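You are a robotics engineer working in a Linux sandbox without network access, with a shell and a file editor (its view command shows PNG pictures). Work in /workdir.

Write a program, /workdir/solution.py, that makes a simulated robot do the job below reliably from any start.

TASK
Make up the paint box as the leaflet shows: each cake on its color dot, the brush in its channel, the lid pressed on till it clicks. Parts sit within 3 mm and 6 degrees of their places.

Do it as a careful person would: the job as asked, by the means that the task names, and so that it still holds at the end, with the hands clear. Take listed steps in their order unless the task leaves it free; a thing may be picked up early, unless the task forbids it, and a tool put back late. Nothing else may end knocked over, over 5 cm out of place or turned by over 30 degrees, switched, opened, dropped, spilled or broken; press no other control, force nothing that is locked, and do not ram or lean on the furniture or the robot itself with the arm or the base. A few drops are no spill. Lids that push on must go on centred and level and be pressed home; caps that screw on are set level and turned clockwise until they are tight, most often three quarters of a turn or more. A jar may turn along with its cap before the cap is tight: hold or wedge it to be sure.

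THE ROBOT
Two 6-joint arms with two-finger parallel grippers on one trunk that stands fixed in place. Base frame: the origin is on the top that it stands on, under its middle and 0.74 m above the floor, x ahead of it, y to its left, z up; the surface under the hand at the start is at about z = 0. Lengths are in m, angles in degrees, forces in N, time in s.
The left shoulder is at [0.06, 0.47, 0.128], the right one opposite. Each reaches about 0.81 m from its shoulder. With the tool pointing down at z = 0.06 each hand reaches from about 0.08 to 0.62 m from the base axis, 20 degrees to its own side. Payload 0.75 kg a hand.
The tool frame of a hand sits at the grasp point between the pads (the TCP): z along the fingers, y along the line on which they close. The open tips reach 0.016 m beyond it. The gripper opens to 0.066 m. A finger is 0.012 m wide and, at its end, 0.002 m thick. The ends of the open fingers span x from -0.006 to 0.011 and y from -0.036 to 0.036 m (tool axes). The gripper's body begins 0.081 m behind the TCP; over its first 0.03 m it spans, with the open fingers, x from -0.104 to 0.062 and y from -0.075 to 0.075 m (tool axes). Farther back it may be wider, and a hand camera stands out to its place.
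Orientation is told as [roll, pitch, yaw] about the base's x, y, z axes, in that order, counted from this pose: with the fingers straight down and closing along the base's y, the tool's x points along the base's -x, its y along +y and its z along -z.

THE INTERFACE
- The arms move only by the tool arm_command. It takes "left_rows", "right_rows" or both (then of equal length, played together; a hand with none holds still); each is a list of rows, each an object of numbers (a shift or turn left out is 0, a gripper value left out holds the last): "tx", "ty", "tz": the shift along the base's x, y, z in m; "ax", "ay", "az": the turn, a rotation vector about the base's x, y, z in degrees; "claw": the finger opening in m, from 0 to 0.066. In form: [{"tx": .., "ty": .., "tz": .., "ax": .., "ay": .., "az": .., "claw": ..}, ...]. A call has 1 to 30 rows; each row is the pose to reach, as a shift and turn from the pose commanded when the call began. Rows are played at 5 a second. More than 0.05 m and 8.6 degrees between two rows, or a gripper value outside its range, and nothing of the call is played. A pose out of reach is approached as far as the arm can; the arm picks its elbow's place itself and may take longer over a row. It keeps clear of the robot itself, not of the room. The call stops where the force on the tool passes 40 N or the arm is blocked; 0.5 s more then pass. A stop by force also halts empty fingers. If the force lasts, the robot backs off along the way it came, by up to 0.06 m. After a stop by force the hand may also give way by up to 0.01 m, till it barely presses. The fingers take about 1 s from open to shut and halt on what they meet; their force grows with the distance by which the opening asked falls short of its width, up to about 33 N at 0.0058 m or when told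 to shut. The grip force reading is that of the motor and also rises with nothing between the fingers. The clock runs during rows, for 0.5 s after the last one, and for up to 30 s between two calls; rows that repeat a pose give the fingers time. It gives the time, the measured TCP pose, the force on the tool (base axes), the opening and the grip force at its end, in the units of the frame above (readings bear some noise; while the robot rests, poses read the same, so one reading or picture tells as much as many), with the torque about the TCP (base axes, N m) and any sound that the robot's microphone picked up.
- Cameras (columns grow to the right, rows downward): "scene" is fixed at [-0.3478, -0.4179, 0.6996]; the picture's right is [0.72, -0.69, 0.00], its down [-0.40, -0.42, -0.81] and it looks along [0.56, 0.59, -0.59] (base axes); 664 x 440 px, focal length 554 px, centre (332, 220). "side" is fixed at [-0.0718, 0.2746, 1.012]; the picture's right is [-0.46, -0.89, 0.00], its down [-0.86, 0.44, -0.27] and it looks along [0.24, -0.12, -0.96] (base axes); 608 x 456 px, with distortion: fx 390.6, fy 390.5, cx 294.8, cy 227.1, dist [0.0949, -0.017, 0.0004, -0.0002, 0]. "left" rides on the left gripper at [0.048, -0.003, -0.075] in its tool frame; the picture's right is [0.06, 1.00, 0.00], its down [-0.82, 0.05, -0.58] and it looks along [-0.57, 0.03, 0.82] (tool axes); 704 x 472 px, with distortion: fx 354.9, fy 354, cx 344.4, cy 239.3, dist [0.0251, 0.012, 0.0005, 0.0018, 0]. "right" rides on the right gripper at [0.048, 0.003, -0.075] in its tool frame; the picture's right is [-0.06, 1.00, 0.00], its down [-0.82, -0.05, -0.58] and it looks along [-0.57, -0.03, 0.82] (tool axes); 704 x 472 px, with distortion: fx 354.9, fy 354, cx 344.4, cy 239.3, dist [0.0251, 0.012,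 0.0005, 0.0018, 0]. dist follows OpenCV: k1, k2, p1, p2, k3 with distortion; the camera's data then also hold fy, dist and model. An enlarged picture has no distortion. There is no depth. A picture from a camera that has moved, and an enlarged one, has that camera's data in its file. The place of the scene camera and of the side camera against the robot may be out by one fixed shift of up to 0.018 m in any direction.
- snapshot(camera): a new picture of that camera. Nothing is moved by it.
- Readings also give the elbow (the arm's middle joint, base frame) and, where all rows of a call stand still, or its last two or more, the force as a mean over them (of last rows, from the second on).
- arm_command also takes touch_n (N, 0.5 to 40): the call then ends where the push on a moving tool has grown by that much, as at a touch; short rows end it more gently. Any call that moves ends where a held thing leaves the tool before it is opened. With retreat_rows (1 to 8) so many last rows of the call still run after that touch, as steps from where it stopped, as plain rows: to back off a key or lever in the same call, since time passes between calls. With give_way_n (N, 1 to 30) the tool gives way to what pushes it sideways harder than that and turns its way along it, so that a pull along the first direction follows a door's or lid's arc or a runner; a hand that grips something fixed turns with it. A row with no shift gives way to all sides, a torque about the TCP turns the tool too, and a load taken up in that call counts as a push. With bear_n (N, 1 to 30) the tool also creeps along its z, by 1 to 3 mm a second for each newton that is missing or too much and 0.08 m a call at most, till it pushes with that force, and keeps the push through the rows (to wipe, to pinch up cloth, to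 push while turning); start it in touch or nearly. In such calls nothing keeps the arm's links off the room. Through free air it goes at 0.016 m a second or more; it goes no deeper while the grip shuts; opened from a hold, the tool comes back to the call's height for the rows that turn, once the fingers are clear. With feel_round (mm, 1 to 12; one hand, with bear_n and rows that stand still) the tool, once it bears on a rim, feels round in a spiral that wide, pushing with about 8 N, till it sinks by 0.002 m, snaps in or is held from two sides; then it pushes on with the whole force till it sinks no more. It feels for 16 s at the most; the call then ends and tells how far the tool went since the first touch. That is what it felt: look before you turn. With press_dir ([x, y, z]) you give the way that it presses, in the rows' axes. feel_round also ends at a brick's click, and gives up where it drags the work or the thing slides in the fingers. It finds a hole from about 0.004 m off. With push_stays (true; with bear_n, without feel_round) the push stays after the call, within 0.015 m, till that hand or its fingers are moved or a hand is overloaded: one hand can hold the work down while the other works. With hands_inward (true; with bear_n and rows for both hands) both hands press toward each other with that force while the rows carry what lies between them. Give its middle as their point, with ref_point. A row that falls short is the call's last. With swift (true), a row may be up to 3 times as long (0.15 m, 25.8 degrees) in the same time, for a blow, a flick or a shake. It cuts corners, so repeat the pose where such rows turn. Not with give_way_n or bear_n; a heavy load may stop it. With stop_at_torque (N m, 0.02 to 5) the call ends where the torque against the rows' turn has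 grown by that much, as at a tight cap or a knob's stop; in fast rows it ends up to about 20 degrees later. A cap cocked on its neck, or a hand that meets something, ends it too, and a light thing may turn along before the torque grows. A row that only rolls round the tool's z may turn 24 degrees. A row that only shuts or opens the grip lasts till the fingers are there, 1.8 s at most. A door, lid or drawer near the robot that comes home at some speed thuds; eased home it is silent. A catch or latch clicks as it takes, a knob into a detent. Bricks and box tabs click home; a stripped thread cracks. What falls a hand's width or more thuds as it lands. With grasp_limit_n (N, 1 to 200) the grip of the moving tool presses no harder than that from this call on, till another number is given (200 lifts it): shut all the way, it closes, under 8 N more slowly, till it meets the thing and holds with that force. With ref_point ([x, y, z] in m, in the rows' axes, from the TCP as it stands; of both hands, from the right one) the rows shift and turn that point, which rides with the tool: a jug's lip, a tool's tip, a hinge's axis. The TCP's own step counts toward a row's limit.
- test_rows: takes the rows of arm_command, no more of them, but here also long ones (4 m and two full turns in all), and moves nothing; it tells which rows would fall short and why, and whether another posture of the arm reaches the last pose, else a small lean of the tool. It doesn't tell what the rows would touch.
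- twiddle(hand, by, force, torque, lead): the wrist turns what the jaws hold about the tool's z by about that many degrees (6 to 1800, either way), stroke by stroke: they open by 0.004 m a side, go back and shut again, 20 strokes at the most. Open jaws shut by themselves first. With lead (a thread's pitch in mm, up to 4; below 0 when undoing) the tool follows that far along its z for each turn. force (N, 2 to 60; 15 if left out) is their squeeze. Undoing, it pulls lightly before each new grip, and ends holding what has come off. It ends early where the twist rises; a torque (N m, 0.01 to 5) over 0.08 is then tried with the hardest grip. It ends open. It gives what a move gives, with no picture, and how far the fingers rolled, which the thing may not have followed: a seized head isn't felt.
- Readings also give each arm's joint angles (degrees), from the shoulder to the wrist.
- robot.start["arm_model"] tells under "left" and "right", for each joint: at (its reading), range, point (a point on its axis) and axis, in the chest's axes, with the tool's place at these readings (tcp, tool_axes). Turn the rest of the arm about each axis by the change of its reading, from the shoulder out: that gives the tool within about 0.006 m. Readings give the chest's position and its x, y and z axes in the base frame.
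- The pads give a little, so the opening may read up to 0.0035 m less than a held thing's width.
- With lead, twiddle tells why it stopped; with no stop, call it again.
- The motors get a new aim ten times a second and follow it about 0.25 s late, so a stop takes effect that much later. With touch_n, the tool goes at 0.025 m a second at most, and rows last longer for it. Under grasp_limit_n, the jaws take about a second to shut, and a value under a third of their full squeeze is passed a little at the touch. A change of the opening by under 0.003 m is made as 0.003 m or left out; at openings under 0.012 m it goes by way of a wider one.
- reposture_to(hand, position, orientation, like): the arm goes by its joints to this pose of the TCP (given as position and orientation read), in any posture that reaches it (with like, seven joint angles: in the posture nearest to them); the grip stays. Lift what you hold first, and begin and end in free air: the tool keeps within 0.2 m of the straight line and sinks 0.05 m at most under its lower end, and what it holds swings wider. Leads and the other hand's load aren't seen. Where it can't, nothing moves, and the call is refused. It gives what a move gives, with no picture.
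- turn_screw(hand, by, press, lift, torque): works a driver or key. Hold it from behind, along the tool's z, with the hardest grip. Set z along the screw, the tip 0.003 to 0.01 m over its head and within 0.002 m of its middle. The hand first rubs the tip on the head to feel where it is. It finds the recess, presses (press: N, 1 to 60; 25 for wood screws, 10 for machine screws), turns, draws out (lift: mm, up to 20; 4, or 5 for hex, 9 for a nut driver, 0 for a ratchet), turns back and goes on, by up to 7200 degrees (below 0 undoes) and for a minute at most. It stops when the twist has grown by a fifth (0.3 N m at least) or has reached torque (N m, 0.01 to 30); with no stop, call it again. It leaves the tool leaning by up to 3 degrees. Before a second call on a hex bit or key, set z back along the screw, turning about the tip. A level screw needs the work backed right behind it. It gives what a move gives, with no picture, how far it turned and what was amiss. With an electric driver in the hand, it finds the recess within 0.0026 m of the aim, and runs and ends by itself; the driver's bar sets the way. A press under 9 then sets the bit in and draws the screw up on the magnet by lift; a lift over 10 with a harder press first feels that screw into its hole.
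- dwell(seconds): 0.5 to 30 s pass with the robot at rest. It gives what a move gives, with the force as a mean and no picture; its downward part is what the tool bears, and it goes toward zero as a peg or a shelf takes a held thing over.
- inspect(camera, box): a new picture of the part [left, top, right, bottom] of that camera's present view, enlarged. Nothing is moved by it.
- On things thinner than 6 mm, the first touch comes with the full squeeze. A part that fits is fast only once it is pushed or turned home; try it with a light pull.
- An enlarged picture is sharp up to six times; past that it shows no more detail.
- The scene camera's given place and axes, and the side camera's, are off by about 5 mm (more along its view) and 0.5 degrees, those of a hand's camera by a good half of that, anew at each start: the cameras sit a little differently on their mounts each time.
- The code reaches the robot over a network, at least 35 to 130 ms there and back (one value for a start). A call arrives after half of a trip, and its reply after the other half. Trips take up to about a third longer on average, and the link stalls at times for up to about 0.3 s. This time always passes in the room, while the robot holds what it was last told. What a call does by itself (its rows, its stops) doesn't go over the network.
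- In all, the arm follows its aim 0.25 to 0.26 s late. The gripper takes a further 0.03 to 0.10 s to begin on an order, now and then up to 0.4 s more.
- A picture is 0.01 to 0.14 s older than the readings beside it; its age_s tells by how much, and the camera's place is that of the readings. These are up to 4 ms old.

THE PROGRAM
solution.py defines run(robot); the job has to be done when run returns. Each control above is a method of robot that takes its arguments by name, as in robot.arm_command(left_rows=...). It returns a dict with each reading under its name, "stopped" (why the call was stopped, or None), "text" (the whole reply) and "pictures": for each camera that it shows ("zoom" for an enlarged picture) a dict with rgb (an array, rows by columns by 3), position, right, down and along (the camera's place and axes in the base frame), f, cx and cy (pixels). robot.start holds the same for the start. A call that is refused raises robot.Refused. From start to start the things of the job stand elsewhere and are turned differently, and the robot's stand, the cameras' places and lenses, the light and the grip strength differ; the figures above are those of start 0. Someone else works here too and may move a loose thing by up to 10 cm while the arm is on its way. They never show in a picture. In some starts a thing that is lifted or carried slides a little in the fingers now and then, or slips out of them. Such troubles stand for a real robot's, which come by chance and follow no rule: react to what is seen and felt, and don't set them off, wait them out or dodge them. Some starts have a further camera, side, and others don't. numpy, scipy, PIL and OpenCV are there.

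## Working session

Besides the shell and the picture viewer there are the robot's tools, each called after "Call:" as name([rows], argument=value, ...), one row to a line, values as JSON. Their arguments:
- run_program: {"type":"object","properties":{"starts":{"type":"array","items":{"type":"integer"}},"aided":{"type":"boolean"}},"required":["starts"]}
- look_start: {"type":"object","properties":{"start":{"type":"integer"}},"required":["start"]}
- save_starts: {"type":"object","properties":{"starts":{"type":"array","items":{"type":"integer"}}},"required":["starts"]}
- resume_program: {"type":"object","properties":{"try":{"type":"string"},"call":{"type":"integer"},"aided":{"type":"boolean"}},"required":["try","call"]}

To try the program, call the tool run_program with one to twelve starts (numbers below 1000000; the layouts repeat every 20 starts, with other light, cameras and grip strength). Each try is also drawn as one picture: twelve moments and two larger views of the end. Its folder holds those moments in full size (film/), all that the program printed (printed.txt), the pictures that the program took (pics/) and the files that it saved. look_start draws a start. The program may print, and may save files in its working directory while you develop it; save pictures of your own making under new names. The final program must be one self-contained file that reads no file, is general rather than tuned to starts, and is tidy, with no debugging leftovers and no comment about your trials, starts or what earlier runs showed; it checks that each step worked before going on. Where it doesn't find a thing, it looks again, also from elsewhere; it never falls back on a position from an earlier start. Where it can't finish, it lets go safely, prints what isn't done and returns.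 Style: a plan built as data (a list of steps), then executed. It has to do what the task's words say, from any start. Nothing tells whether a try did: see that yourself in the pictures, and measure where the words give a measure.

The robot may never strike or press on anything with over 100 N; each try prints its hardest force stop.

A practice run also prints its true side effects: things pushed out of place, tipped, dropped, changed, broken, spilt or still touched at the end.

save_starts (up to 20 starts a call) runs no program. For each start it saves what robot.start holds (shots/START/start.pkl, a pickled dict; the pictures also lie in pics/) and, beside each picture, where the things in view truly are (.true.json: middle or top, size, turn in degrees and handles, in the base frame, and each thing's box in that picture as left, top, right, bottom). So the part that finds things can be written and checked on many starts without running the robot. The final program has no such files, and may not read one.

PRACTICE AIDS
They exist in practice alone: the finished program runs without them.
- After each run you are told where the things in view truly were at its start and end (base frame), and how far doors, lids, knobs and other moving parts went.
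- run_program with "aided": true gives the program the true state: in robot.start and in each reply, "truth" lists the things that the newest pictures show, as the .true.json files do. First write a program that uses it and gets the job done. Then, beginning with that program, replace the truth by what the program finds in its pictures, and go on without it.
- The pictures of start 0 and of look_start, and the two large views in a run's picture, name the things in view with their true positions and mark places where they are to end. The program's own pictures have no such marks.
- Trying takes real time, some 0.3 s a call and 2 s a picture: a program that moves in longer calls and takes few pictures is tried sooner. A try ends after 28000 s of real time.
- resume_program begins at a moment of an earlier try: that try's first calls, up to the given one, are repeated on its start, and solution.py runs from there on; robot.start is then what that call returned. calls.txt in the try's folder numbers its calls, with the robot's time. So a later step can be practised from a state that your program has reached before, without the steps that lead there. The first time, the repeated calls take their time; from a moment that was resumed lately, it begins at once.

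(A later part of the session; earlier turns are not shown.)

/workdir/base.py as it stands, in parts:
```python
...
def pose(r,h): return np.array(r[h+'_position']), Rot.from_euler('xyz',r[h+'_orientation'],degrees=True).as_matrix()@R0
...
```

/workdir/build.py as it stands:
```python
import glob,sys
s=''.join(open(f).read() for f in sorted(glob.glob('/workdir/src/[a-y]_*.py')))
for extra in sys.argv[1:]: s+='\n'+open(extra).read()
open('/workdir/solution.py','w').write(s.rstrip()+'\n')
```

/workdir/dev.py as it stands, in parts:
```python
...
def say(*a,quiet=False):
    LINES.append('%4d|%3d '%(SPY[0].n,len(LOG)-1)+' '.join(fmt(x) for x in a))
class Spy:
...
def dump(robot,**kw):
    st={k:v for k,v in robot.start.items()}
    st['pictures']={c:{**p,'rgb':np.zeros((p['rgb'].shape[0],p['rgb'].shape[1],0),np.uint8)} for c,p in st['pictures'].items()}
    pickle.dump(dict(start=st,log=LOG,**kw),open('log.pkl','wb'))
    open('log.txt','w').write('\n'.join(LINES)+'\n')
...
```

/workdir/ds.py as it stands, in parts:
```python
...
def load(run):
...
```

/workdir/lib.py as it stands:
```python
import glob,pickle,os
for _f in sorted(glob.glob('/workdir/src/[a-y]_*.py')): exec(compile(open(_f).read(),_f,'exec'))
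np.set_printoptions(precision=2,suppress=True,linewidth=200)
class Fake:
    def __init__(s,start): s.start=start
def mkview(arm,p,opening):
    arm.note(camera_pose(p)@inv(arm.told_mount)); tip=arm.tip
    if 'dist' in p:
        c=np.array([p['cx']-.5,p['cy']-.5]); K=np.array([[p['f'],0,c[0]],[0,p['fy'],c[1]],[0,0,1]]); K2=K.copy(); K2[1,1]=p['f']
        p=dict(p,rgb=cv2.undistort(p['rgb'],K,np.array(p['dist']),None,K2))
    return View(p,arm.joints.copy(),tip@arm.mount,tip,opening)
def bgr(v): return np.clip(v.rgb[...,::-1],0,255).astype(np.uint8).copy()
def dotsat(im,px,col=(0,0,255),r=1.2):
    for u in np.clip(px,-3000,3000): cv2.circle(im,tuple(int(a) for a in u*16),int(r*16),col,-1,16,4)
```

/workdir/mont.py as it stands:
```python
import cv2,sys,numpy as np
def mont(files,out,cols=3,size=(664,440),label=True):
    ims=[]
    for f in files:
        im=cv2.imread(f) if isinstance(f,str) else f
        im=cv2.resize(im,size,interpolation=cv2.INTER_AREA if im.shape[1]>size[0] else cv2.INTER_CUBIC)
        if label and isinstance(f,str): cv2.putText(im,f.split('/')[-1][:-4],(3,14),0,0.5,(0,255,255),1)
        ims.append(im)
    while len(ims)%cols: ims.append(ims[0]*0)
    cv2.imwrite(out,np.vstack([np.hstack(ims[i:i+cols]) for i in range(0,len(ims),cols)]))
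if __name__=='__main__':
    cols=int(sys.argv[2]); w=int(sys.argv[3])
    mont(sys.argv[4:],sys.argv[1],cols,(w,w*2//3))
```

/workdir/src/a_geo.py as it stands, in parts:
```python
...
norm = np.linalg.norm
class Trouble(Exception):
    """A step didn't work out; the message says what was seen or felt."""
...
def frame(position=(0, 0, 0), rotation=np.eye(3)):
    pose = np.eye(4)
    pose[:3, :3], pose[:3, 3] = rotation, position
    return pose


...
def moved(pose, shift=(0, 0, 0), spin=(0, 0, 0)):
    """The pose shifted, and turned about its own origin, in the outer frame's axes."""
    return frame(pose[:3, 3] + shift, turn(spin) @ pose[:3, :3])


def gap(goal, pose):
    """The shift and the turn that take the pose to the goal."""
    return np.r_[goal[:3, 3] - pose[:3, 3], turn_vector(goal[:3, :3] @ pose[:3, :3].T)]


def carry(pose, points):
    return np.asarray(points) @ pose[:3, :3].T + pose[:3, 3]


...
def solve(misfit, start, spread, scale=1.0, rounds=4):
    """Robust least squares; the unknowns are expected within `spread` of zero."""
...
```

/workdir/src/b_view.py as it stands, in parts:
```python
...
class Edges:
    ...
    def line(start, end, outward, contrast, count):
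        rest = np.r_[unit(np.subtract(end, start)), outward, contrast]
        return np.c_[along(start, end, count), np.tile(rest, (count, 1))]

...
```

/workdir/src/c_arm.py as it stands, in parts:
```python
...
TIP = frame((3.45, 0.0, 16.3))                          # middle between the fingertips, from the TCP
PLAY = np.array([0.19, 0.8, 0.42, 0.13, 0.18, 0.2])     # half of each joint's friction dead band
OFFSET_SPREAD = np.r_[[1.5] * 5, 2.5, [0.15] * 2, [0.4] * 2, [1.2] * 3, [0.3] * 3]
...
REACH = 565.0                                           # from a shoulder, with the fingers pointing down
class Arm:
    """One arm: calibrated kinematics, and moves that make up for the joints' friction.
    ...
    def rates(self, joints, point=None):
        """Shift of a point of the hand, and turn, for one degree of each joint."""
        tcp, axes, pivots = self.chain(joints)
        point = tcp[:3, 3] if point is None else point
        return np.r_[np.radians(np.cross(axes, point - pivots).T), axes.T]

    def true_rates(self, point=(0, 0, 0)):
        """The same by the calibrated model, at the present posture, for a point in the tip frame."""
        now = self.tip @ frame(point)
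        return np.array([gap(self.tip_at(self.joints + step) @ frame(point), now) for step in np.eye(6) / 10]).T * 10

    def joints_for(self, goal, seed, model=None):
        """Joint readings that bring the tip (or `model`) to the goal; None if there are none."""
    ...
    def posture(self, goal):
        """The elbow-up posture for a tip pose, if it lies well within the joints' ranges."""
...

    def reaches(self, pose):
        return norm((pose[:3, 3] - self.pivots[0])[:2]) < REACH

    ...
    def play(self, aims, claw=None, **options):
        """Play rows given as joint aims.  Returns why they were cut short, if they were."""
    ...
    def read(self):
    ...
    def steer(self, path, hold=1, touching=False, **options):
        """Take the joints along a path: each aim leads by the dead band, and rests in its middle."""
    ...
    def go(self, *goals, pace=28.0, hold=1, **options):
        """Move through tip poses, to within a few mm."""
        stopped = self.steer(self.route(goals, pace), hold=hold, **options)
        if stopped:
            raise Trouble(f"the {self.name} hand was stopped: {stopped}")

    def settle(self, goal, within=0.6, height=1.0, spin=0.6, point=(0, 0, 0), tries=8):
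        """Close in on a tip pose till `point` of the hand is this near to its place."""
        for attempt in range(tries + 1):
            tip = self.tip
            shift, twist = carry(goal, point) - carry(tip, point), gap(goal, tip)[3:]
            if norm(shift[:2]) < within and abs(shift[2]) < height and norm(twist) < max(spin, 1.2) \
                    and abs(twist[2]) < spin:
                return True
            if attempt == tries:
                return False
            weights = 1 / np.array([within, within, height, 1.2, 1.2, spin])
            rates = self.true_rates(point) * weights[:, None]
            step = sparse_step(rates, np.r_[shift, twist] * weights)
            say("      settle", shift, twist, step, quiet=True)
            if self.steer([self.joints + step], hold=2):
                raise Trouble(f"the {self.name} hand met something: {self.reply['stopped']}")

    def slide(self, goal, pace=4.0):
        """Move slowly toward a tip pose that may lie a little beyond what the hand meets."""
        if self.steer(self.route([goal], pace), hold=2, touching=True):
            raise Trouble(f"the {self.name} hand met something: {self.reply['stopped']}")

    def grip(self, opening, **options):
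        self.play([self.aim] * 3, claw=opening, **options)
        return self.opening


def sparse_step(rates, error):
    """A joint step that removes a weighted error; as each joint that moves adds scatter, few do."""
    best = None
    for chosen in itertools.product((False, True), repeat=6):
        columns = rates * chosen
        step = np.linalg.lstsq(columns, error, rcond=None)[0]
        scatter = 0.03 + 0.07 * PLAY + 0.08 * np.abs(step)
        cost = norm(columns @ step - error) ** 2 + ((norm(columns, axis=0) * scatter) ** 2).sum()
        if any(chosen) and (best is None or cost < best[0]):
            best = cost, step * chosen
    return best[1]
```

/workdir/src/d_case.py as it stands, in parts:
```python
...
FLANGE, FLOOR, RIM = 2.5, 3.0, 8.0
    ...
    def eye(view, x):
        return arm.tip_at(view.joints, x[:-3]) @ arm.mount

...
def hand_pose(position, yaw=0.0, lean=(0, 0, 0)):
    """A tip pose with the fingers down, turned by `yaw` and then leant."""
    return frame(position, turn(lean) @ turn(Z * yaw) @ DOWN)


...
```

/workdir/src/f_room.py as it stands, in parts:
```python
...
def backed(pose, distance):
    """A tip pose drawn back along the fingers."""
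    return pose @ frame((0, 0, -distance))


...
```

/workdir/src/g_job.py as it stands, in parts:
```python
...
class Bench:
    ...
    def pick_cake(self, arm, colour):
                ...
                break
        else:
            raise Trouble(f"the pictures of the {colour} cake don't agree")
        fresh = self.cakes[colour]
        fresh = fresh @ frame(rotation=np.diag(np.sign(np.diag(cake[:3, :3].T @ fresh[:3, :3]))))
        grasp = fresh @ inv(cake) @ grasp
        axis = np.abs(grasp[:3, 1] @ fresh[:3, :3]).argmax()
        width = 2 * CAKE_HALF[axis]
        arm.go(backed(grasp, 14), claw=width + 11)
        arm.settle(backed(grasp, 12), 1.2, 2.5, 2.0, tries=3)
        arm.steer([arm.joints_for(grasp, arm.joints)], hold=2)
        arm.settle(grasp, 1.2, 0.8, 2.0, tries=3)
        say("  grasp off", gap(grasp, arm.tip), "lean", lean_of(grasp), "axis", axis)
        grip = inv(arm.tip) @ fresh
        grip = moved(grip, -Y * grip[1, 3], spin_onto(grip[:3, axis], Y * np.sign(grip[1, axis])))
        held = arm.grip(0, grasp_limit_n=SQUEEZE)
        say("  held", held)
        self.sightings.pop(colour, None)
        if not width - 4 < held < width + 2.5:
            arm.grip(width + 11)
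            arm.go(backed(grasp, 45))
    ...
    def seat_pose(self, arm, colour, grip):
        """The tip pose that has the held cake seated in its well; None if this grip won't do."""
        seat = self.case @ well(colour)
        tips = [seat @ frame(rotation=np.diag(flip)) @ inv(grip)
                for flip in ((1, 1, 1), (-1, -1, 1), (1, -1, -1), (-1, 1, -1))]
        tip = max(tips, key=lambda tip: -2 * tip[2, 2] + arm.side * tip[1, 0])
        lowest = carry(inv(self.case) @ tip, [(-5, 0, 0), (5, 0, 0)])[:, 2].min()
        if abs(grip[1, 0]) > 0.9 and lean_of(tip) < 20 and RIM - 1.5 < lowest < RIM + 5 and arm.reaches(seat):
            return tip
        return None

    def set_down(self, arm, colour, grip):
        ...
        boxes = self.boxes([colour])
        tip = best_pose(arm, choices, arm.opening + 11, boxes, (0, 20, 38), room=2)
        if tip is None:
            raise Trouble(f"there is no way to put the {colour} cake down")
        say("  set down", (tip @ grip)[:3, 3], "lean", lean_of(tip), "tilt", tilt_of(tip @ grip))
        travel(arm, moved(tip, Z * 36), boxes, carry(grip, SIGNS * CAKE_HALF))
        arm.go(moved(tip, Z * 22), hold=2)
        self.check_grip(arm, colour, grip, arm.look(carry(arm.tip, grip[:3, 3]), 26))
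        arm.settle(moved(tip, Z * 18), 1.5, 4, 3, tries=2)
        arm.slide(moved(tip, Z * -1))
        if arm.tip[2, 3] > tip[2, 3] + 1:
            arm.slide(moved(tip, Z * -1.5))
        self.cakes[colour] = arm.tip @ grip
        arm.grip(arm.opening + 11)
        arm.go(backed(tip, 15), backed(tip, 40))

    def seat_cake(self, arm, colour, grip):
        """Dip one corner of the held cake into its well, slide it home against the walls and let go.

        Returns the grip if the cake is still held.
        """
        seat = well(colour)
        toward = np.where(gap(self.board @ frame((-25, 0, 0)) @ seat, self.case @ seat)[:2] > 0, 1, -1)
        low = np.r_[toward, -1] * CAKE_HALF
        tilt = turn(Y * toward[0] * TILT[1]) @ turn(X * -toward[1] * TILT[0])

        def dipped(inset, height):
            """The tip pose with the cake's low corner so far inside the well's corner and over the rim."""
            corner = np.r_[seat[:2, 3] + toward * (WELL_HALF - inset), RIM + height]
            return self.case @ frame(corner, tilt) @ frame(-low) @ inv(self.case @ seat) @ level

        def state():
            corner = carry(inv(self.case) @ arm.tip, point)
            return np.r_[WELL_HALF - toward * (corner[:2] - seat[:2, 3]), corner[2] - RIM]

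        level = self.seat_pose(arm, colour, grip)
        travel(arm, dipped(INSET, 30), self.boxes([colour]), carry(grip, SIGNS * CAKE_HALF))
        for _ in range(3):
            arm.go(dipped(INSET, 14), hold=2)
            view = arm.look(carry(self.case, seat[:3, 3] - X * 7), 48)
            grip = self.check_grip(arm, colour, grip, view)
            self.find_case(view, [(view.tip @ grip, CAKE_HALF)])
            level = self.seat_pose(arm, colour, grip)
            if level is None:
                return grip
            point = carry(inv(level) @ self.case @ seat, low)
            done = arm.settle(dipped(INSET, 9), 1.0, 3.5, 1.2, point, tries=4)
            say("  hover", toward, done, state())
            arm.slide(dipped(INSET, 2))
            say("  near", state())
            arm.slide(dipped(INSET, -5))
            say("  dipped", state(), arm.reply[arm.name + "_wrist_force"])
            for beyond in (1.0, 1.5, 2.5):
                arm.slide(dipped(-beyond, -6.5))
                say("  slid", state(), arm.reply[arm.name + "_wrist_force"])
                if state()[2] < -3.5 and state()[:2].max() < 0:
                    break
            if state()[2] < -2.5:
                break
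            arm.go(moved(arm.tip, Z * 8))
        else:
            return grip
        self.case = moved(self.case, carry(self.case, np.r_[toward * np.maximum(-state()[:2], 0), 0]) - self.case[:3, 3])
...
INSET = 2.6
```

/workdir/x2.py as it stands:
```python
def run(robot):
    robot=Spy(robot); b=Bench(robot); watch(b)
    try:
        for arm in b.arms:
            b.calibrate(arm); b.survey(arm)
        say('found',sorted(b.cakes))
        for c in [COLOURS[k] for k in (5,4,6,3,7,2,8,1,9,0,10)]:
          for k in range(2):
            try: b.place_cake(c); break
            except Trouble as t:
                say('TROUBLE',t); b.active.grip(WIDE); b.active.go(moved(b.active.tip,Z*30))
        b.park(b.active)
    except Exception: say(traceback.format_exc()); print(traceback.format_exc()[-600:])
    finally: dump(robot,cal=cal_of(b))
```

```bash
cd /workdir && tail -n 32 runs/009_start22/solution.py; python3 - <<'EOF'
import pickle
d=pickle.load(open('/workdir/runs/009_start22/id.pkl','rb'))
print(type(d), len(d)); print(d[0] if isinstance(d,list) else d.keys())
EOF
```

```text
                extra=[l for l in r['text'].split('\n') if not l.startswith(('time','left_','right_','chest','left joints','right joints'))]
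                if extra: say('   [%s]'%name,' | '.join(extra)[:300])
            if name=='inspect': s.pic={k:v for k,v in r['pictures']['zoom'].items() if k!='rgb'}
            return r
        return f
_look=Arm.look
def look(self,*a,**k):
    v=_look(self,*a,**k); v.n=self.robot.n
    LOG.append(dict(n=self.robot.n,h=self.name,tag=TAG[0],pic=self.robot.pic,joints=v.joints,eye=v.eye,tip=v.tip,opening=v.opening,truth=self.robot.truth,state=STATE[0]())); return v
STATE=[lambda:None]
Arm.look=look
def dump(robot,**kw):
    st={k:v for k,v in robot.start.items()}
    st['pictures']={c:{**p,'rgb':np.zeros((p['rgb'].shape[0],p['rgb'].shape[1],0),np.uint8)} for c,p in st['pictures'].items()}
    pickle.dump(dict(start=st,log=LOG,**kw),open('log.pkl','wb'))
    open('log.txt','w').write('\n'.join(LINES)+'\n')
def watch(b):
    STATE[0]=lambda:dict(case=b.case,board=b.board,lid=b.lid,brush=b.brush,cakes=dict(b.cakes),filled=set(b.filled))
def cal_of(b): return {a.name:(a.mount,a.offsets,b.case,a.base) for a in b.arms}

def run(robot):
    robot=Spy(robot); arms=[Arm(robot,'left'),Arm(robot,'right')]; R=[]
    arms[1].go(hand_pose((230,-370,200)))
    arm=arms[0]
    arm.go(hand_pose((279,0,90),-90),hold=2)
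    st=np.array([.04,.14,.1,.06,.06,.07])
    for j in range(6):
        a0=arm.aim.copy()
        for k in list(range(0,13))+list(range(11,-13,-1))+list(range(-11,1)):
            arm.play([a0+st*k*np.eye(6)[j]]*2); r=arm.reply
            R.append((j,k*st[j],np.array(r['left_joint angles'])[USED],np.array(r['left_position'])*1000,np.array(r['left_orientation'])))
    pickle.dump((R,arm.rates(arm.joints)),open('id.pkl','wb'))
<class 'tuple'> 2Traceback (most recent call last):
  File "<stdin>", line 3, in <module>
AttributeError: 'tuple' object has no attribute 'keys'
```

```bash
cd /workdir && cat > x3.py <<'EOF'
def run(robot):
    robot=Spy(robot); arms=[Arm(robot,'left'),Arm(robot,'right')]; R=[]
    rng=np.random.default_rng(0)
    try:
      arms[1].go(hand_pose((230,-370,200)))
      arm=arms[0]
      arm.go(hand_pose((279,0,80),-90),hold=2); a0=arm.aim.copy()
      def rec(tag):
          r=arm.reply; W=np.r_[np.array(r['left_wrist_force'])/1000,np.array(r['left_ft_torque'])]
          J=arm.rates(arm.joints); J=np.r_[J[:3]*180/np.pi,J[3:]]
          R.append((tag,r['time'],arm.aim.copy(),arm.joints.copy(),-J.T@W,np.array(r['left_wrist_force'])))
      amp=np.array([.6,2.2,1.5,.8,1.2,1.2])
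      for k in range(110):
          a=a0+amp*np.sin(2*np.pi*k/np.array([31,44,37,27,23,19]))
          arm.play([a]*3); rec('sin')
      for k in range(90):
          a=a0+amp*rng.uniform(-1,1,6)
          arm.play([a]*3); rec('rnd')
          if k%10==0:
              arm.play([a]*6); rec('hold')
    except Exception: print(traceback.format_exc())
    pickle.dump(R,open('id.pkl','wb'))
EOF
python3 build.py dev.py x3.py
```

```text
(no output)
```

Call:
run_program(starts=[22], aided=true)

```text
start 22: the program ran to its end; ended at 258 s after 211 calls; force stops 0; side effects: none; picture: runs/015_start22/film.png
truly, at the start (base frame, m): paint cake middle [0.268, 0.348, 0.007], turned 148.0 degrees; paint cake middle [0.216, -0.242, 0.016], turned 11.0 degrees; paint cake middle [0.316, 0.187, 0.016], turned -174.0 degrees; paint cake middle [0.274, -0.31, 0.016], turned -149.0 degrees; paint cake middle [0.388, -0.3, 0.016], turned 145.0 degrees; paint cake middle [0.201, 0.178, 0.016], turned -48.0 degrees; paint cake middle [0.172, -0.295, 0.01], turned 21.0 degrees; paint cake middle [0.417, 0.258, 0.012], turned -92.0 degrees; paint cake middle [0.343, -0.282, 0.016], turned 155.0 degrees; paint cake middle [0.355, 0.155, 0.016], turned 175.0 degrees; paint cake middle [0.347, 0.287, 0.007], turned 120.0 degrees; paint brush middle [0.202, -0.03, 0.022], turned -90.0 degrees; paint case lid middle [0.363, -0.03, 0.018], turned -90.0 degrees; paint kit board middle [0.297, -0.03, 0.011], turned -90.0 degrees; paint case middle [0.272, -0.03, 0.013], turned -90.0 degrees; paint box leaflet middle [0.567, -0.111, 0.133], turned -103.0 degrees
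truly, at the end (base frame, m): paint cake middle [0.268, 0.348, 0.007], turned 148.0 degrees; paint cake middle [0.216, -0.242, 0.016], turned 11.0 degrees; paint cake middle [0.316, 0.187, 0.016], turned -174.0 degrees; paint cake middle [0.274, -0.31, 0.016], turned -149.0 degrees; paint cake middle [0.388, -0.3, 0.016], turned 145.0 degrees; paint cake middle [0.201, 0.178, 0.016], turned -48.0 degrees; paint cake middle [0.172, -0.295, 0.01], turned 21.0 degrees; paint cake middle [0.417, 0.258, 0.012], turned -92.0 degrees; paint cake middle [0.343, -0.282, 0.016], turned 155.0 degrees; paint cake middle [0.355, 0.155, 0.016], turned 175.0 degrees; paint cake middle [0.347, 0.287, 0.007], turned 120.0 degrees; paint brush middle [0.202, -0.03, 0.022], turned -90.0 degrees; paint case lid middle [0.363, -0.03, 0.018], turned -90.0 degrees; paint case middle [0.272, -0.03, 0.013], turned -90.0 degrees; paint kit board middle [0.297, -0.03, 0.011], turned -90.0 degrees; day cup middle [0.28, -0.403, 0.015], turned -90.0 degrees
```

```bash
cd /workdir && cat > plot.py <<'EOF'
import numpy as np,cv2
def panel(series,w=420,h=260,title='',lines=True):
    im=np.full((h,w,3),255,np.uint8)
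    xs=np.concatenate([s[0] for s in series]); ys=np.concatenate([s[1] for s in series])
    x0,x1,y0,y1=xs.min(),xs.max(),ys.min(),ys.max()
    P=lambda x,y:(int(40+(x-x0)/(x1-x0+1e-9)*(w-50)),int(h-20-(y-y0)/(y1-y0+1e-9)*(h-40)))
    if y0<0<y1: cv2.line(im,P(x0,0),P(x1,0),(200,200,200))
    for s,c in zip(series,[(200,0,0),(0,0,220),(0,150,0),(0,0,0)]):
        pts=[P(x,y) for x,y in zip(*s[:2])]
        for i,p in enumerate(pts):
            cv2.circle(im,p,2,c,-1)
            if lines and i: cv2.line(im,pts[i-1],p,c,1,16)
    for t,p in ((title,(45,12)),('%.2f'%y1,(0,24)),('%.2f'%y0,(0,h-20)),('%.2f'%x0,(40,h-5)),('%.2f'%x1,(w-50,h-5))): cv2.putText(im,t,p,0,.4,(0,0,0),1,16)
    return im
def grid(ims,n,path):
    while len(ims)%n: ims.append(ims[0]*0+255)
    cv2.imwrite(path,np.vstack([np.hstack(ims[i:i+n]) for i in range(0,len(ims),n)]))
EOF
cat > t.py <<'EOF'
import pickle,numpy as np
from plot import *
np.set_printoptions(precision=2,suppress=True,linewidth=200)
R=pickle.load(open('runs/015_start22/id.pkl','rb'))
A=np.array([r[2] for r in R]);Q=np.array([r[3] for r in R]);T=np.array([r[4] for r in R]);tag=np.array([r[0] for r in R])
ims=[]
for j in range(6):
    s=tag=='sin'; r=tag=='rnd'
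    e=A[:,j]-Q[:,j]; k,c=np.polyfit(e,T[:,j],1); res=(T[:,j]-k*e-c)/k
    print(j,'kp',k,'zero',-c/k,'res',res.std())
    ims+=[panel([(A[s,j],Q[s,j])],title=f'j{j+1} q vs aim'),panel([(e[s],T[s,j]),(e[r],T[r,j])],title='tau vs aim-q',lines=False),panel([(np.arange(len(e)),res)],title='resid deg')]
grid(ims,3,'v/a.png')
EOF
python3 t.py
```

```text
0 kp 0.4065058278541082 zero 0.402168712895498 res 0.6489838236439891
1 kp 0.2113352487535832 zero 0.3330716583871581 res 3.7006542309974297
2 kp 1.9720491018395365 zero 0.47988464934867114 res 0.5614053454474986
3 kp 0.07815511595956622 zero -1.4545621698150957 res 1.3682977240322518
4 kp -0.0927231789300873 zero -1.2785264256596676 res 10.5326093247316
5 kp 0.023570458345220677 zero 0.7028578522253957 res 0.8659891734945769
```

View /workdir/v/a.png

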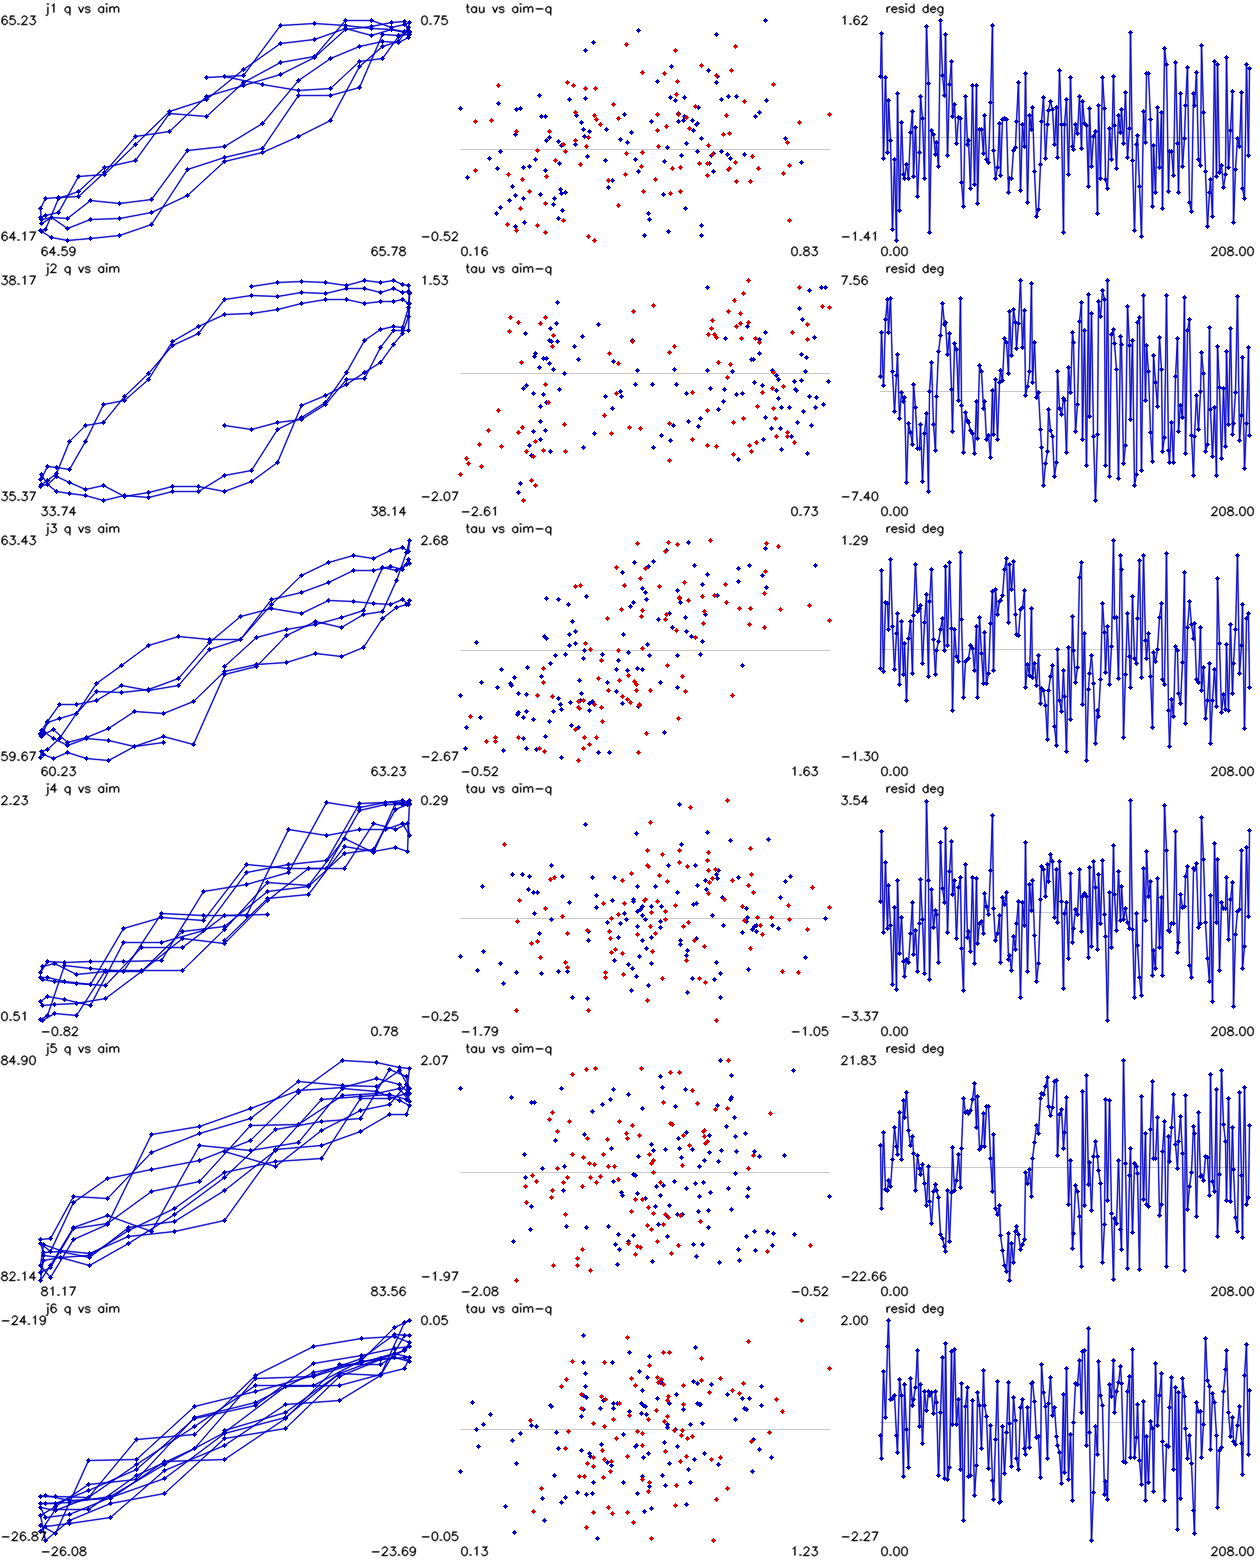

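```bash
cd /workdir && cat > t.py <<'EOF'
exec(open('ds.py').read())
from plot import *
from scipy.optimize import least_squares
R=pickle.load(open('runs/015_start22/id.pkl','rb'))
A=np.array([r[2] for r in R]);Q=np.array([r[3] for r in R]);T=np.array([r[4] for r in R]);tag=np.array([r[0] for r in R]);F=np.array([r[5] for r in R])
d,arms=load('runs/014_start22'); arm=arms['left']
def play(u,w,q0):
    q=q0;o=[]
    for x in u: q=min(max(q,x-w),x+w); o.append(q)
    return np.array(o)
Am=A-A.mean(0); res=[];ims=[]
for j in range(6):
    def m(p): return play(Am@p[:6]+p[6],p[7],Q[0,j])
    p=np.r_[np.eye(6)[j],Q[:,j].mean(),PLAY[j]]
    s=least_squares(lambda p:m(p)-Q[:,j],p); r=Q[:,j]-m(s.x); res.append(r)
    print(j,s.x[:6],'w',s.x[7].round(2),'res',r[tag=='sin'].std().round(3),r[tag=='rnd'].std().round(3))
    ims+=[panel([(np.arange(len(r)),r)],title='res j%d'%(j+1)),panel([(Q[:,j],r)],lines=False,title='res vs q'),panel([(A[:,j],r)],lines=False,title='res vs aim')]
res=np.array(res).T
print(np.corrcoef(res.T))
J=arm.rates(Q[0]); C=res@J.T; print('cart res',C.std(0))
for i in np.where(tag=='hold')[0]: print(Q[i]-Q[i-1],F[i],F[i-1])
grid(ims,3,'v/a.png')
EOF
python3 t.py
```

```text
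0 [ 1.09  0.   -0.02  0.02  0.01 -0.02] w 0.19 res 0.055 0.085
1 [-0.01  1.05 -0.11 -0.02 -0.1   0.06] w 1.17 res 0.135 0.222
2 [ 0.1   0.07  1.14 -0.   -0.03  0.02] w 0.4 res 0.297 0.32
3 [ 0.06 -0.01 -0.02  0.97 -0.01  0.01] w 0.08 res 0.129 0.114
4 [-0.06 -0.05 -0.03 -0.05  1.06 -0.  ] w 0.23 res 0.206 0.215
5 [ 0.02  0.01 -0.02  0.01  0.03  0.98] w 0.13 res 0.153 0.142
[[ 1.   -0.16  0.04 -0.37 -0.03  0.33]
 [-0.16  1.   -0.49  0.16  0.24 -0.14]
 [ 0.04 -0.49  1.   -0.1  -0.66  0.1 ]
 [-0.37  0.16 -0.1   1.   -0.04 -0.38]
 [-0.03  0.24 -0.66 -0.04  1.   -0.03]
 [ 0.33 -0.14  0.1  -0.38 -0.03  1.  ]]
cart res [0.68 0.96 1.7  0.22 0.15 0.14]
[ 0.02 -0.08 -0.01 -0.05 -0.04  0.02] [ 0.8 -1.6 -1.7] [ 0.6 -0.9 -2.5]
[ 0.02 -0.1  -0.04 -0.01 -0.08 -0.08] [-0.8  0.5 -2. ] [-0.6  2.2 -3.8]
[-0.03 -0.09  0.05  0.04 -0.06 -0.04] [ 2.2 -5.5 -0.7] [ 2.4 -4.9  0. ]
[-0.01 -0.04 -0.14 -0.05  0.05 -0.  ] [-0.1  0.  -3.2] [-1.1 -0.1 -3.5]
[ 0.02  0.04  0.01 -0.04  0.04  0.02] [-1.1  1.1  0.2] [-0.7  1.2  1. ]
[ 0.03  0.   -0.05 -0.05 -0.09 -0.06] [0.2 2.  0.4] [-2.9  5.8 -1.7]
[ 0.01 -0.07 -0.05  0.   -0.1   0.  ] [-0.7  2.7 -1.2] [-0.8  3.3 -2.2]
[-0.01 -0.16  0.04 -0.05 -0.02 -0.  ] [ 1.5 -1.4 -1.8] [-0.5 -1.1 -3.2]
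[ 0.01  0.05 -0.17  0.    0.12  0.02] [-0.6 -0.7 -1.4] [-1.2  4.  -1.5]
```

View /workdir/v/a.png

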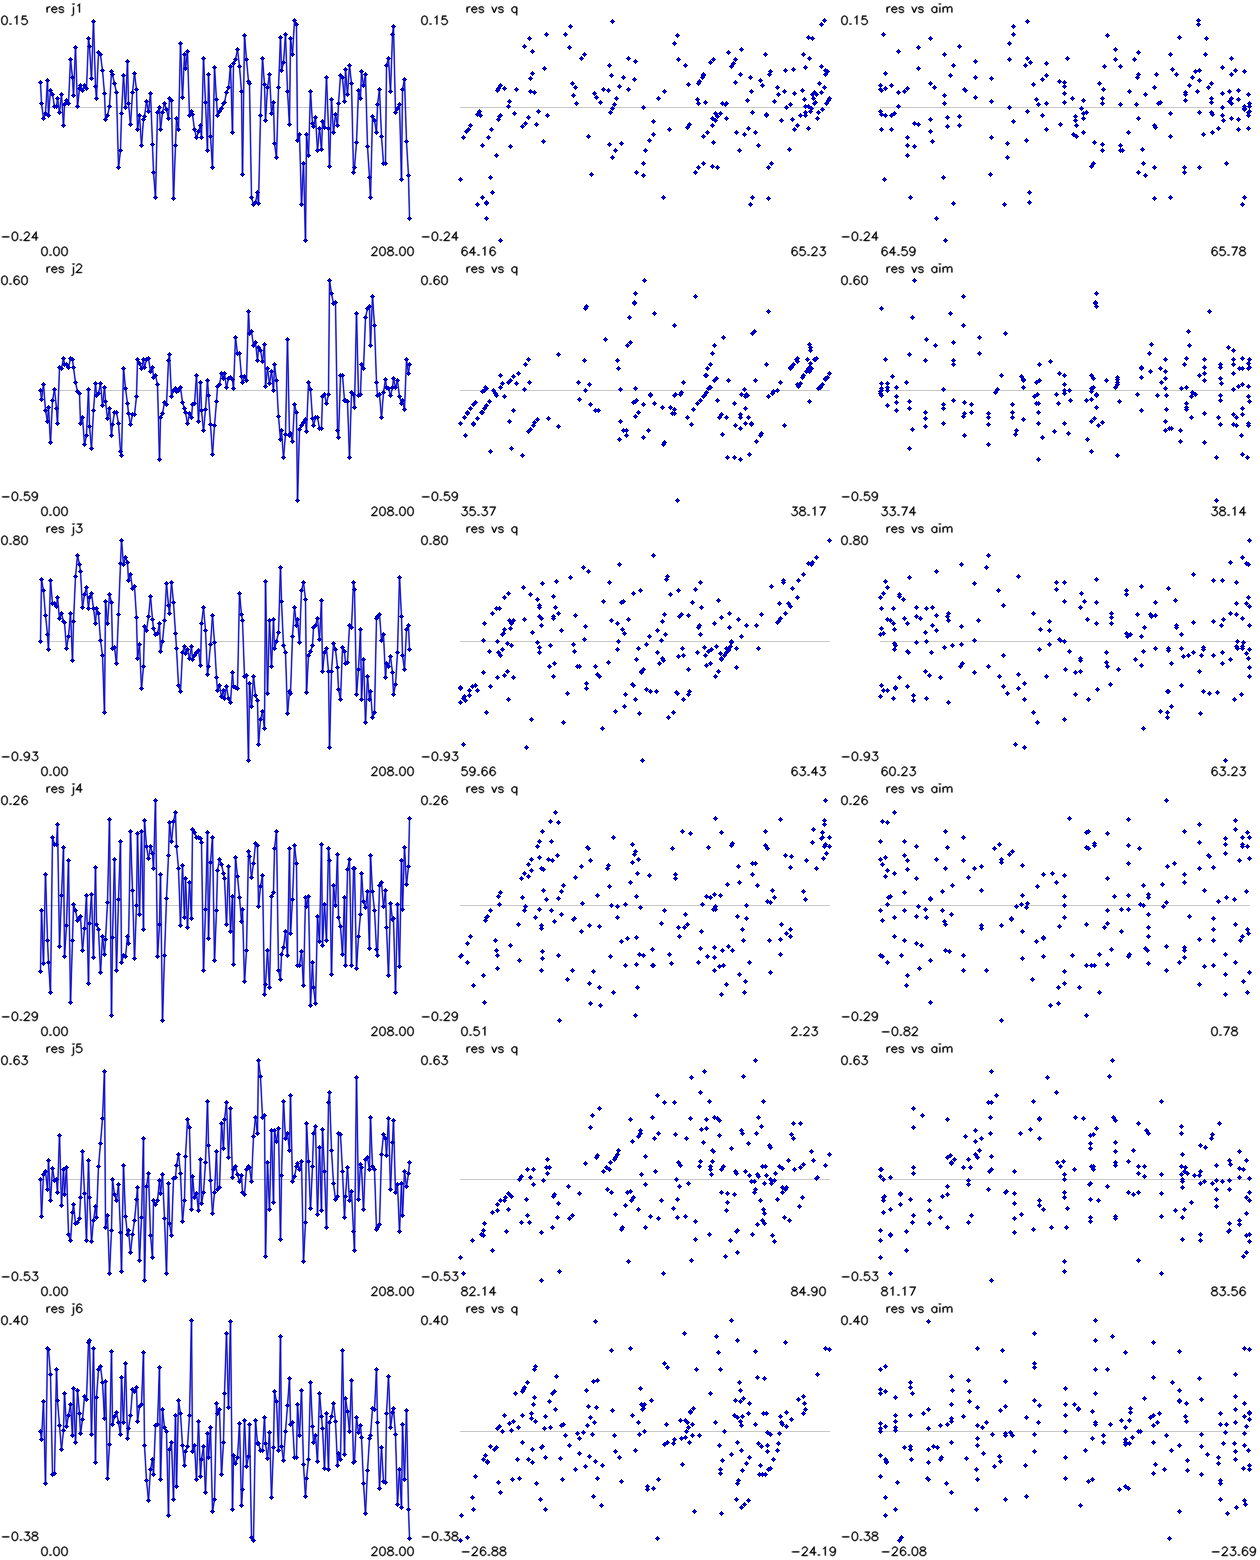

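```bash
cd /workdir && grep -v -E "in reach|settle" runs/014_start22/log.txt | cut -c1-220 | sed -n '52,66p'; cat > t.py <<'EOF'
exec(open('ds.py').read())
d,arms=load('runs/014_start22'); arm=arms['right']
print(arm.limits.T); 
for e in d['log'][-3:]:
    print(e['joints'],e['tip'][:3,3],e['tip'][:3,0],e['tip'][:3,2]); 
    for h in (0,10,30): print(arm.joints_for(moved(e['tip'],Z*h),e['joints']),arm.posture(moved(e['tip'],Z*h)))
for lean in (-12,0,12):
  print(lean,[ (y,None if (j:=arm.posture(hand_pose((279,y,50),90,X*lean))) is None else round(j[2])) for y in (-20,0,20,40,60,80)])
EOF
python3 t.py
```

```text
 155| 35   hover [1.00 1.00] False [1.01 -1.17 11.24]
 156| 35   near [-0.53 -1.46 11.17]
 157| 35   dipped [1.22 -0.48 1.89] [-4.50 -7.70 -1.60]
 158| 35   slid [-4.35 -4.80 2.72] [-2.80 -4.20 -0.30]
 159| 35   slid [-2.46 -5.29 3.23] [-2.60 -4.70 -0.90]
 159| 35 TROUBLE the right hand can't reach [283.   2.  19.]
 160| 35 Traceback (most recent call last):
  File "solution.py", line 1438, in run
    try: b.place_cake(c); break
         ~~~~~~~~~~~~^^^
  File "solution.py", line 1382, in place_cake
    grip = self.seat_cake(arm, colour, grip)
  File "solution.py", line 1337, in seat_cake
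    arm.slide(dipped(-beyond, -6.5))
    ~~~~~~~~~^^^^^^^^^^^^^^^^^^^^^^^
[[-175. -104.    2. -175. -105. -175.]
 [ 175.   70.  178.  175.  126.  175.]]
[  29.15    6.39  113.27   -1.29   58.26 -112.66] [ 385.17 -297.68   54.86] [ 0.82 -0.57  0.08] [ 0.06 -0.05 -1.  ]
[  29.15    6.39  113.27   -1.29   58.26 -112.66] [  29.15    6.39  113.27   -1.29   58.26 -112.65]
[  29.15    5.46  112.34   -1.2    60.11 -112.85] [  29.15    5.46  112.34   -1.2    60.11 -112.84]
[  29.15    3.79  110.29   -1.03   63.83 -113.21] [  29.15    3.79  110.29   -1.03   63.83 -113.21]
[ 64.35  53.54  38.92   3.61 106.05 -25.99] [273.56  -8.18  38.95] [ 0.04 -0.95  0.3 ] [-0.14 -0.31 -0.94]
[ 64.35  53.54  38.92   3.61 106.05 -25.99] [ 64.35  53.54  38.92   3.61 106.06 -26.  ]
[ 64.35  53.39  37.29   3.6  107.83 -26.  ] [ 64.34  53.4   37.28   3.61 107.84 -26.  ]
[ 64.35  53.54  33.19   3.6  111.78 -26.02] [ 64.35  53.53  33.2    3.6  111.78 -26.02]
[ 64.26  54.69  37.3    3.58 107.19 -26.26] [274.42  -8.28  36.68] [ 0.05 -0.95  0.31] [-0.14 -0.32 -0.94]
[ 64.26  54.69  37.3    3.58 107.19 -26.26] [ 64.26  54.69  37.29   3.58 107.2  -26.26]
[ 64.26  54.57  35.62   3.58 108.99 -26.27] [ 64.26  54.58  35.6    3.58 109.   -26.27]
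[ 64.26  54.82  31.31   3.57 113.05 -26.29] None
-12 [(-20, 59), (0, 50), (20, 38), (40, None), (60, None), (80, None)]
0 [(-20, 75), (0, 68), (20, 61), (40, 52), (60, 40), (80, None)]
12 [(-20, 88), (0, 82), (20, 77), (40, 70), (60, 63), (80, 55)]
```

```bash
cd /workdir && python3 - <<'EOF'
s=open('src/c_arm.py').read()
a=s.index('    def settle(self'); b=s.index('    def grip(self')
s=s[:a]+'''    def inch(self, goal, point=(0, 0, 0), sink=True, touching=False, rows=2):
        """A short move that takes `point` of the hand to its place at the goal, or just over it.

        Friction makes the large joints unfit for small steps to and fro, so the shoulder
        only ever lowers the hand and the wrist does the rest.
        """
        tip, rates = self.tip, self.true_rates(point)
        error = np.r_[carry(goal, point) - carry(tip, point), gap(goal, tip)[3:]]
        step = np.zeros(6)
        step[[1, 3, 4, 5]] = np.linalg.solve(rates[np.ix_((0, 1, 2, 5), (1, 3, 4, 5))], error[[0, 1, 2, 5]])
        if not sink or step[1] * rates[2, 1] > -0.3:
            step[1], step[3:] = 0, np.linalg.solve(rates[(0, 1, 5), 3:], error[[0, 1, 5]])
        step[np.abs(step) < 0.05] = 0
        say("      inch", error, step, quiet=True)
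        if self.steer([self.joints + step * (k + 1) / rows for k in range(rows)], touching=touching):
            raise Trouble(f"the {self.name} hand met something: {self.reply['stopped']}")

    def off(self, goal, point=(0, 0, 0)):
        """Where `point` of the hand is, counted from its place at the goal."""
        return carry(self.tip, point) - carry(goal, point)

    def settle(self, goal, within, point=(0, 0, 0), tries=3):
        """Bring `point` of the hand over its place at the goal."""
        for _ in range(tries):
            if norm(self.off(goal, point)[:2]) > within:
                self.inch(goal, point, sink=False, rows=1)

    def lower(self, goal, point=(0, 0, 0), within=1.0):
        """Come straight down to a tip pose, in steps that get shorter."""
        for _ in range(5):
            height = self.off(goal, point)[2]
            if height < 1.1:
                break
            self.inch(moved(goal, Z * (0.3 * height if height > 5 else 0.2)), point, touching=height < 5)
            if self.off(goal, point)[2] > 2:
                self.settle(goal, 1.5 * within, point, 1)

'''+s[b:]
s=s[:s.index('def sparse_step(')]
s=s.replace("PLAY = np.array([0.19, 0.8, 0.42, 0.13, 0.18, 0.2])    ","PLAY = np.array([0.19, 1.0, 0.42, 0.09, 0.2, 0.13])    ")
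s=s.replace('''    def reaches(self, pose):
        return norm((pose[:3, 3] - self.pivots[0])[:2]) < REACH''','''    def reaches(self, pose, extra=0.0):
        return norm((pose[:3, 3] - self.pivots[0])[:2]) < REACH + extra''')
open('src/c_arm.py','w').write(s)

s=open('src/g_job.py').read()
def sub(old,new):
    global s
    assert s.count(old)==1,(old,s.count(old)); s=s.replace(old,new)
sub('''        arm.go(backed(grasp, 14), claw=width + 11)
        arm.settle(backed(grasp, 12), 1.2, 2.5, 2.0, tries=3)
        arm.steer([arm.joints_for(grasp, arm.joints)], hold=2)
        arm.settle(grasp, 1.2, 0.8, 2.0, tries=3)
''','''        arm.go(moved(grasp, Z * 15), claw=width + 11)
        arm.settle(grasp, 1.8)
        arm.lower(grasp)
        arm.settle(grasp, 1.5, tries=2)
''')
sub('''        arm.settle(moved(tip, Z * 18), 1.5, 4, 3, tries=2)
        arm.slide(moved(tip, Z * -1))
        if arm.tip[2, 3] > tip[2, 3] + 1:
            arm.slide(moved(tip, Z * -1.5))
''','''        arm.lower(moved(tip, Z * -0.5))
''')
sub('''        toward = np.where(gap(self.board @ frame((-25, 0, 0)) @ seat, self.case @ seat)[:2] > 0, 1, -1)
''','''        toward = np.array([1 if gap(self.board @ frame((-25, 0, 0)) @ seat, self.case @ seat)[0] > 2 else -1, arm.side])
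''')
sub('''            done = arm.settle(dipped(INSET, 9), 1.0, 3.5, 1.2, point, tries=4)
            say("  hover", toward, done, state())
            arm.slide(dipped(INSET, 2))
            say("  near", state())
            arm.slide(dipped(INSET, -5))
            say("  dipped", state(), arm.reply[arm.name + "_wrist_force"])
            for beyond in (1.0, 1.5, 2.5):
                arm.slide(dipped(-beyond, -6.5))
''','''            say("  hover", toward, state())
            arm.settle(dipped(INSET, 0), 1.5, point, 2)
            arm.inch(dipped(INSET, 4), point)
            arm.settle(dipped(INSET, 0), 0.9, point)
            say("  near", state())
            arm.inch(dipped(INSET, -6), point, touching=True, rows=3)
            say("  dipped", state(), arm.reply[arm.name + "_wrist_force"])
            for beyond in (1.0, 1.5, 2.5):
                arm.inch(dipped(-beyond, -7), point, touching=True, rows=3)
''')
sub("arm.go(dipped(INSET, 14), hold=2)","arm.go(dipped(INSET, 15), hold=2)")
sub("RIM - 1.5 < lowest < RIM + 5 and arm.reaches(seat):","RIM - 1.5 < lowest < RIM + 5 and arm.reaches(seat):")
open('src/g_job.py','w').write(s)
EOF
sed -i 's/(5,4,6,3,7,2,8,1,9,0,10)/(0,1,2,3,10,9,8,7,6,5,4)/' x2.py; python3 build.py dev.py x2.py
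```

```text
(no output)
```

Call:
run_program(starts=[22], aided=true)

```text
start 22: the program ran to its end; ended at 743 s after 645 calls; force stops 0; side effects: none; picture: runs/016_start22/film.png
truly, at the start (base frame, m): paint cake middle [0.268, 0.348, 0.007], turned 148.0 degrees; paint cake middle [0.216, -0.242, 0.016], turned 11.0 degrees; paint cake middle [0.316, 0.187, 0.016], turned -174.0 degrees; paint cake middle [0.274, -0.31, 0.016], turned -149.0 degrees; paint cake middle [0.388, -0.3, 0.016], turned 145.0 degrees; paint cake middle [0.201, 0.178, 0.016], turned -48.0 degrees; paint cake middle [0.172, -0.295, 0.01], turned 21.0 degrees; paint cake middle [0.417, 0.258, 0.012], turned -92.0 degrees; paint cake middle [0.343, -0.282, 0.016], turned 155.0 degrees; paint cake middle [0.355, 0.155, 0.016], turned 175.0 degrees; paint cake middle [0.347, 0.287, 0.007], turned 120.0 degrees; paint brush middle [0.202, -0.03, 0.022], turned -90.0 degrees; paint case lid middle [0.363, -0.03, 0.018], turned -90.0 degrees; paint kit board middle [0.297, -0.03, 0.011], turned -90.0 degrees; paint case middle [0.272, -0.03, 0.013], turned -90.0 degrees; paint box leaflet middle [0.567, -0.111, 0.133], turned -103.0 degrees
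truly, at the end (base frame, m): paint cake middle [0.274, 0.075, 0.019], turned 89.0 degrees; paint cake middle [0.274, 0.051, 0.019], turned -90.0 degrees; paint cake middle [0.274, 0.027, 0.019], turned 90.0 degrees; paint cake middle [0.274, 0.003, 0.019], turned -91.0 degrees; paint cake middle [0.272, -0.021, 0.021], turned 91.0 degrees; paint cake middle [0.274, -0.046, 0.019], turned -91.0 degrees; paint cake middle [0.273, -0.07, 0.019], turned 90.0 degrees; paint cake middle [0.273, -0.093, 0.019], turned 90.0 degrees; paint cake middle [0.273, -0.118, 0.019], turned -90.0 degrees; paint cake middle [0.273, -0.141, 0.019], turned -91.0 degrees; paint cake middle [0.273, -0.165, 0.019], turned -90.0 degrees; paint brush middle [0.202, -0.03, 0.022], turned -90.0 degrees; paint case lid middle [0.363, -0.03, 0.018], turned -90.0 degrees; day cup middle [0.21, -0.424, 0.015], turned -90.0 degrees; day cup middle [0.28, -0.403, 0.015], turned -90.0 degrees; timer battery middle [0.36, -0.417, 0.029], turned -90.0 degrees
```

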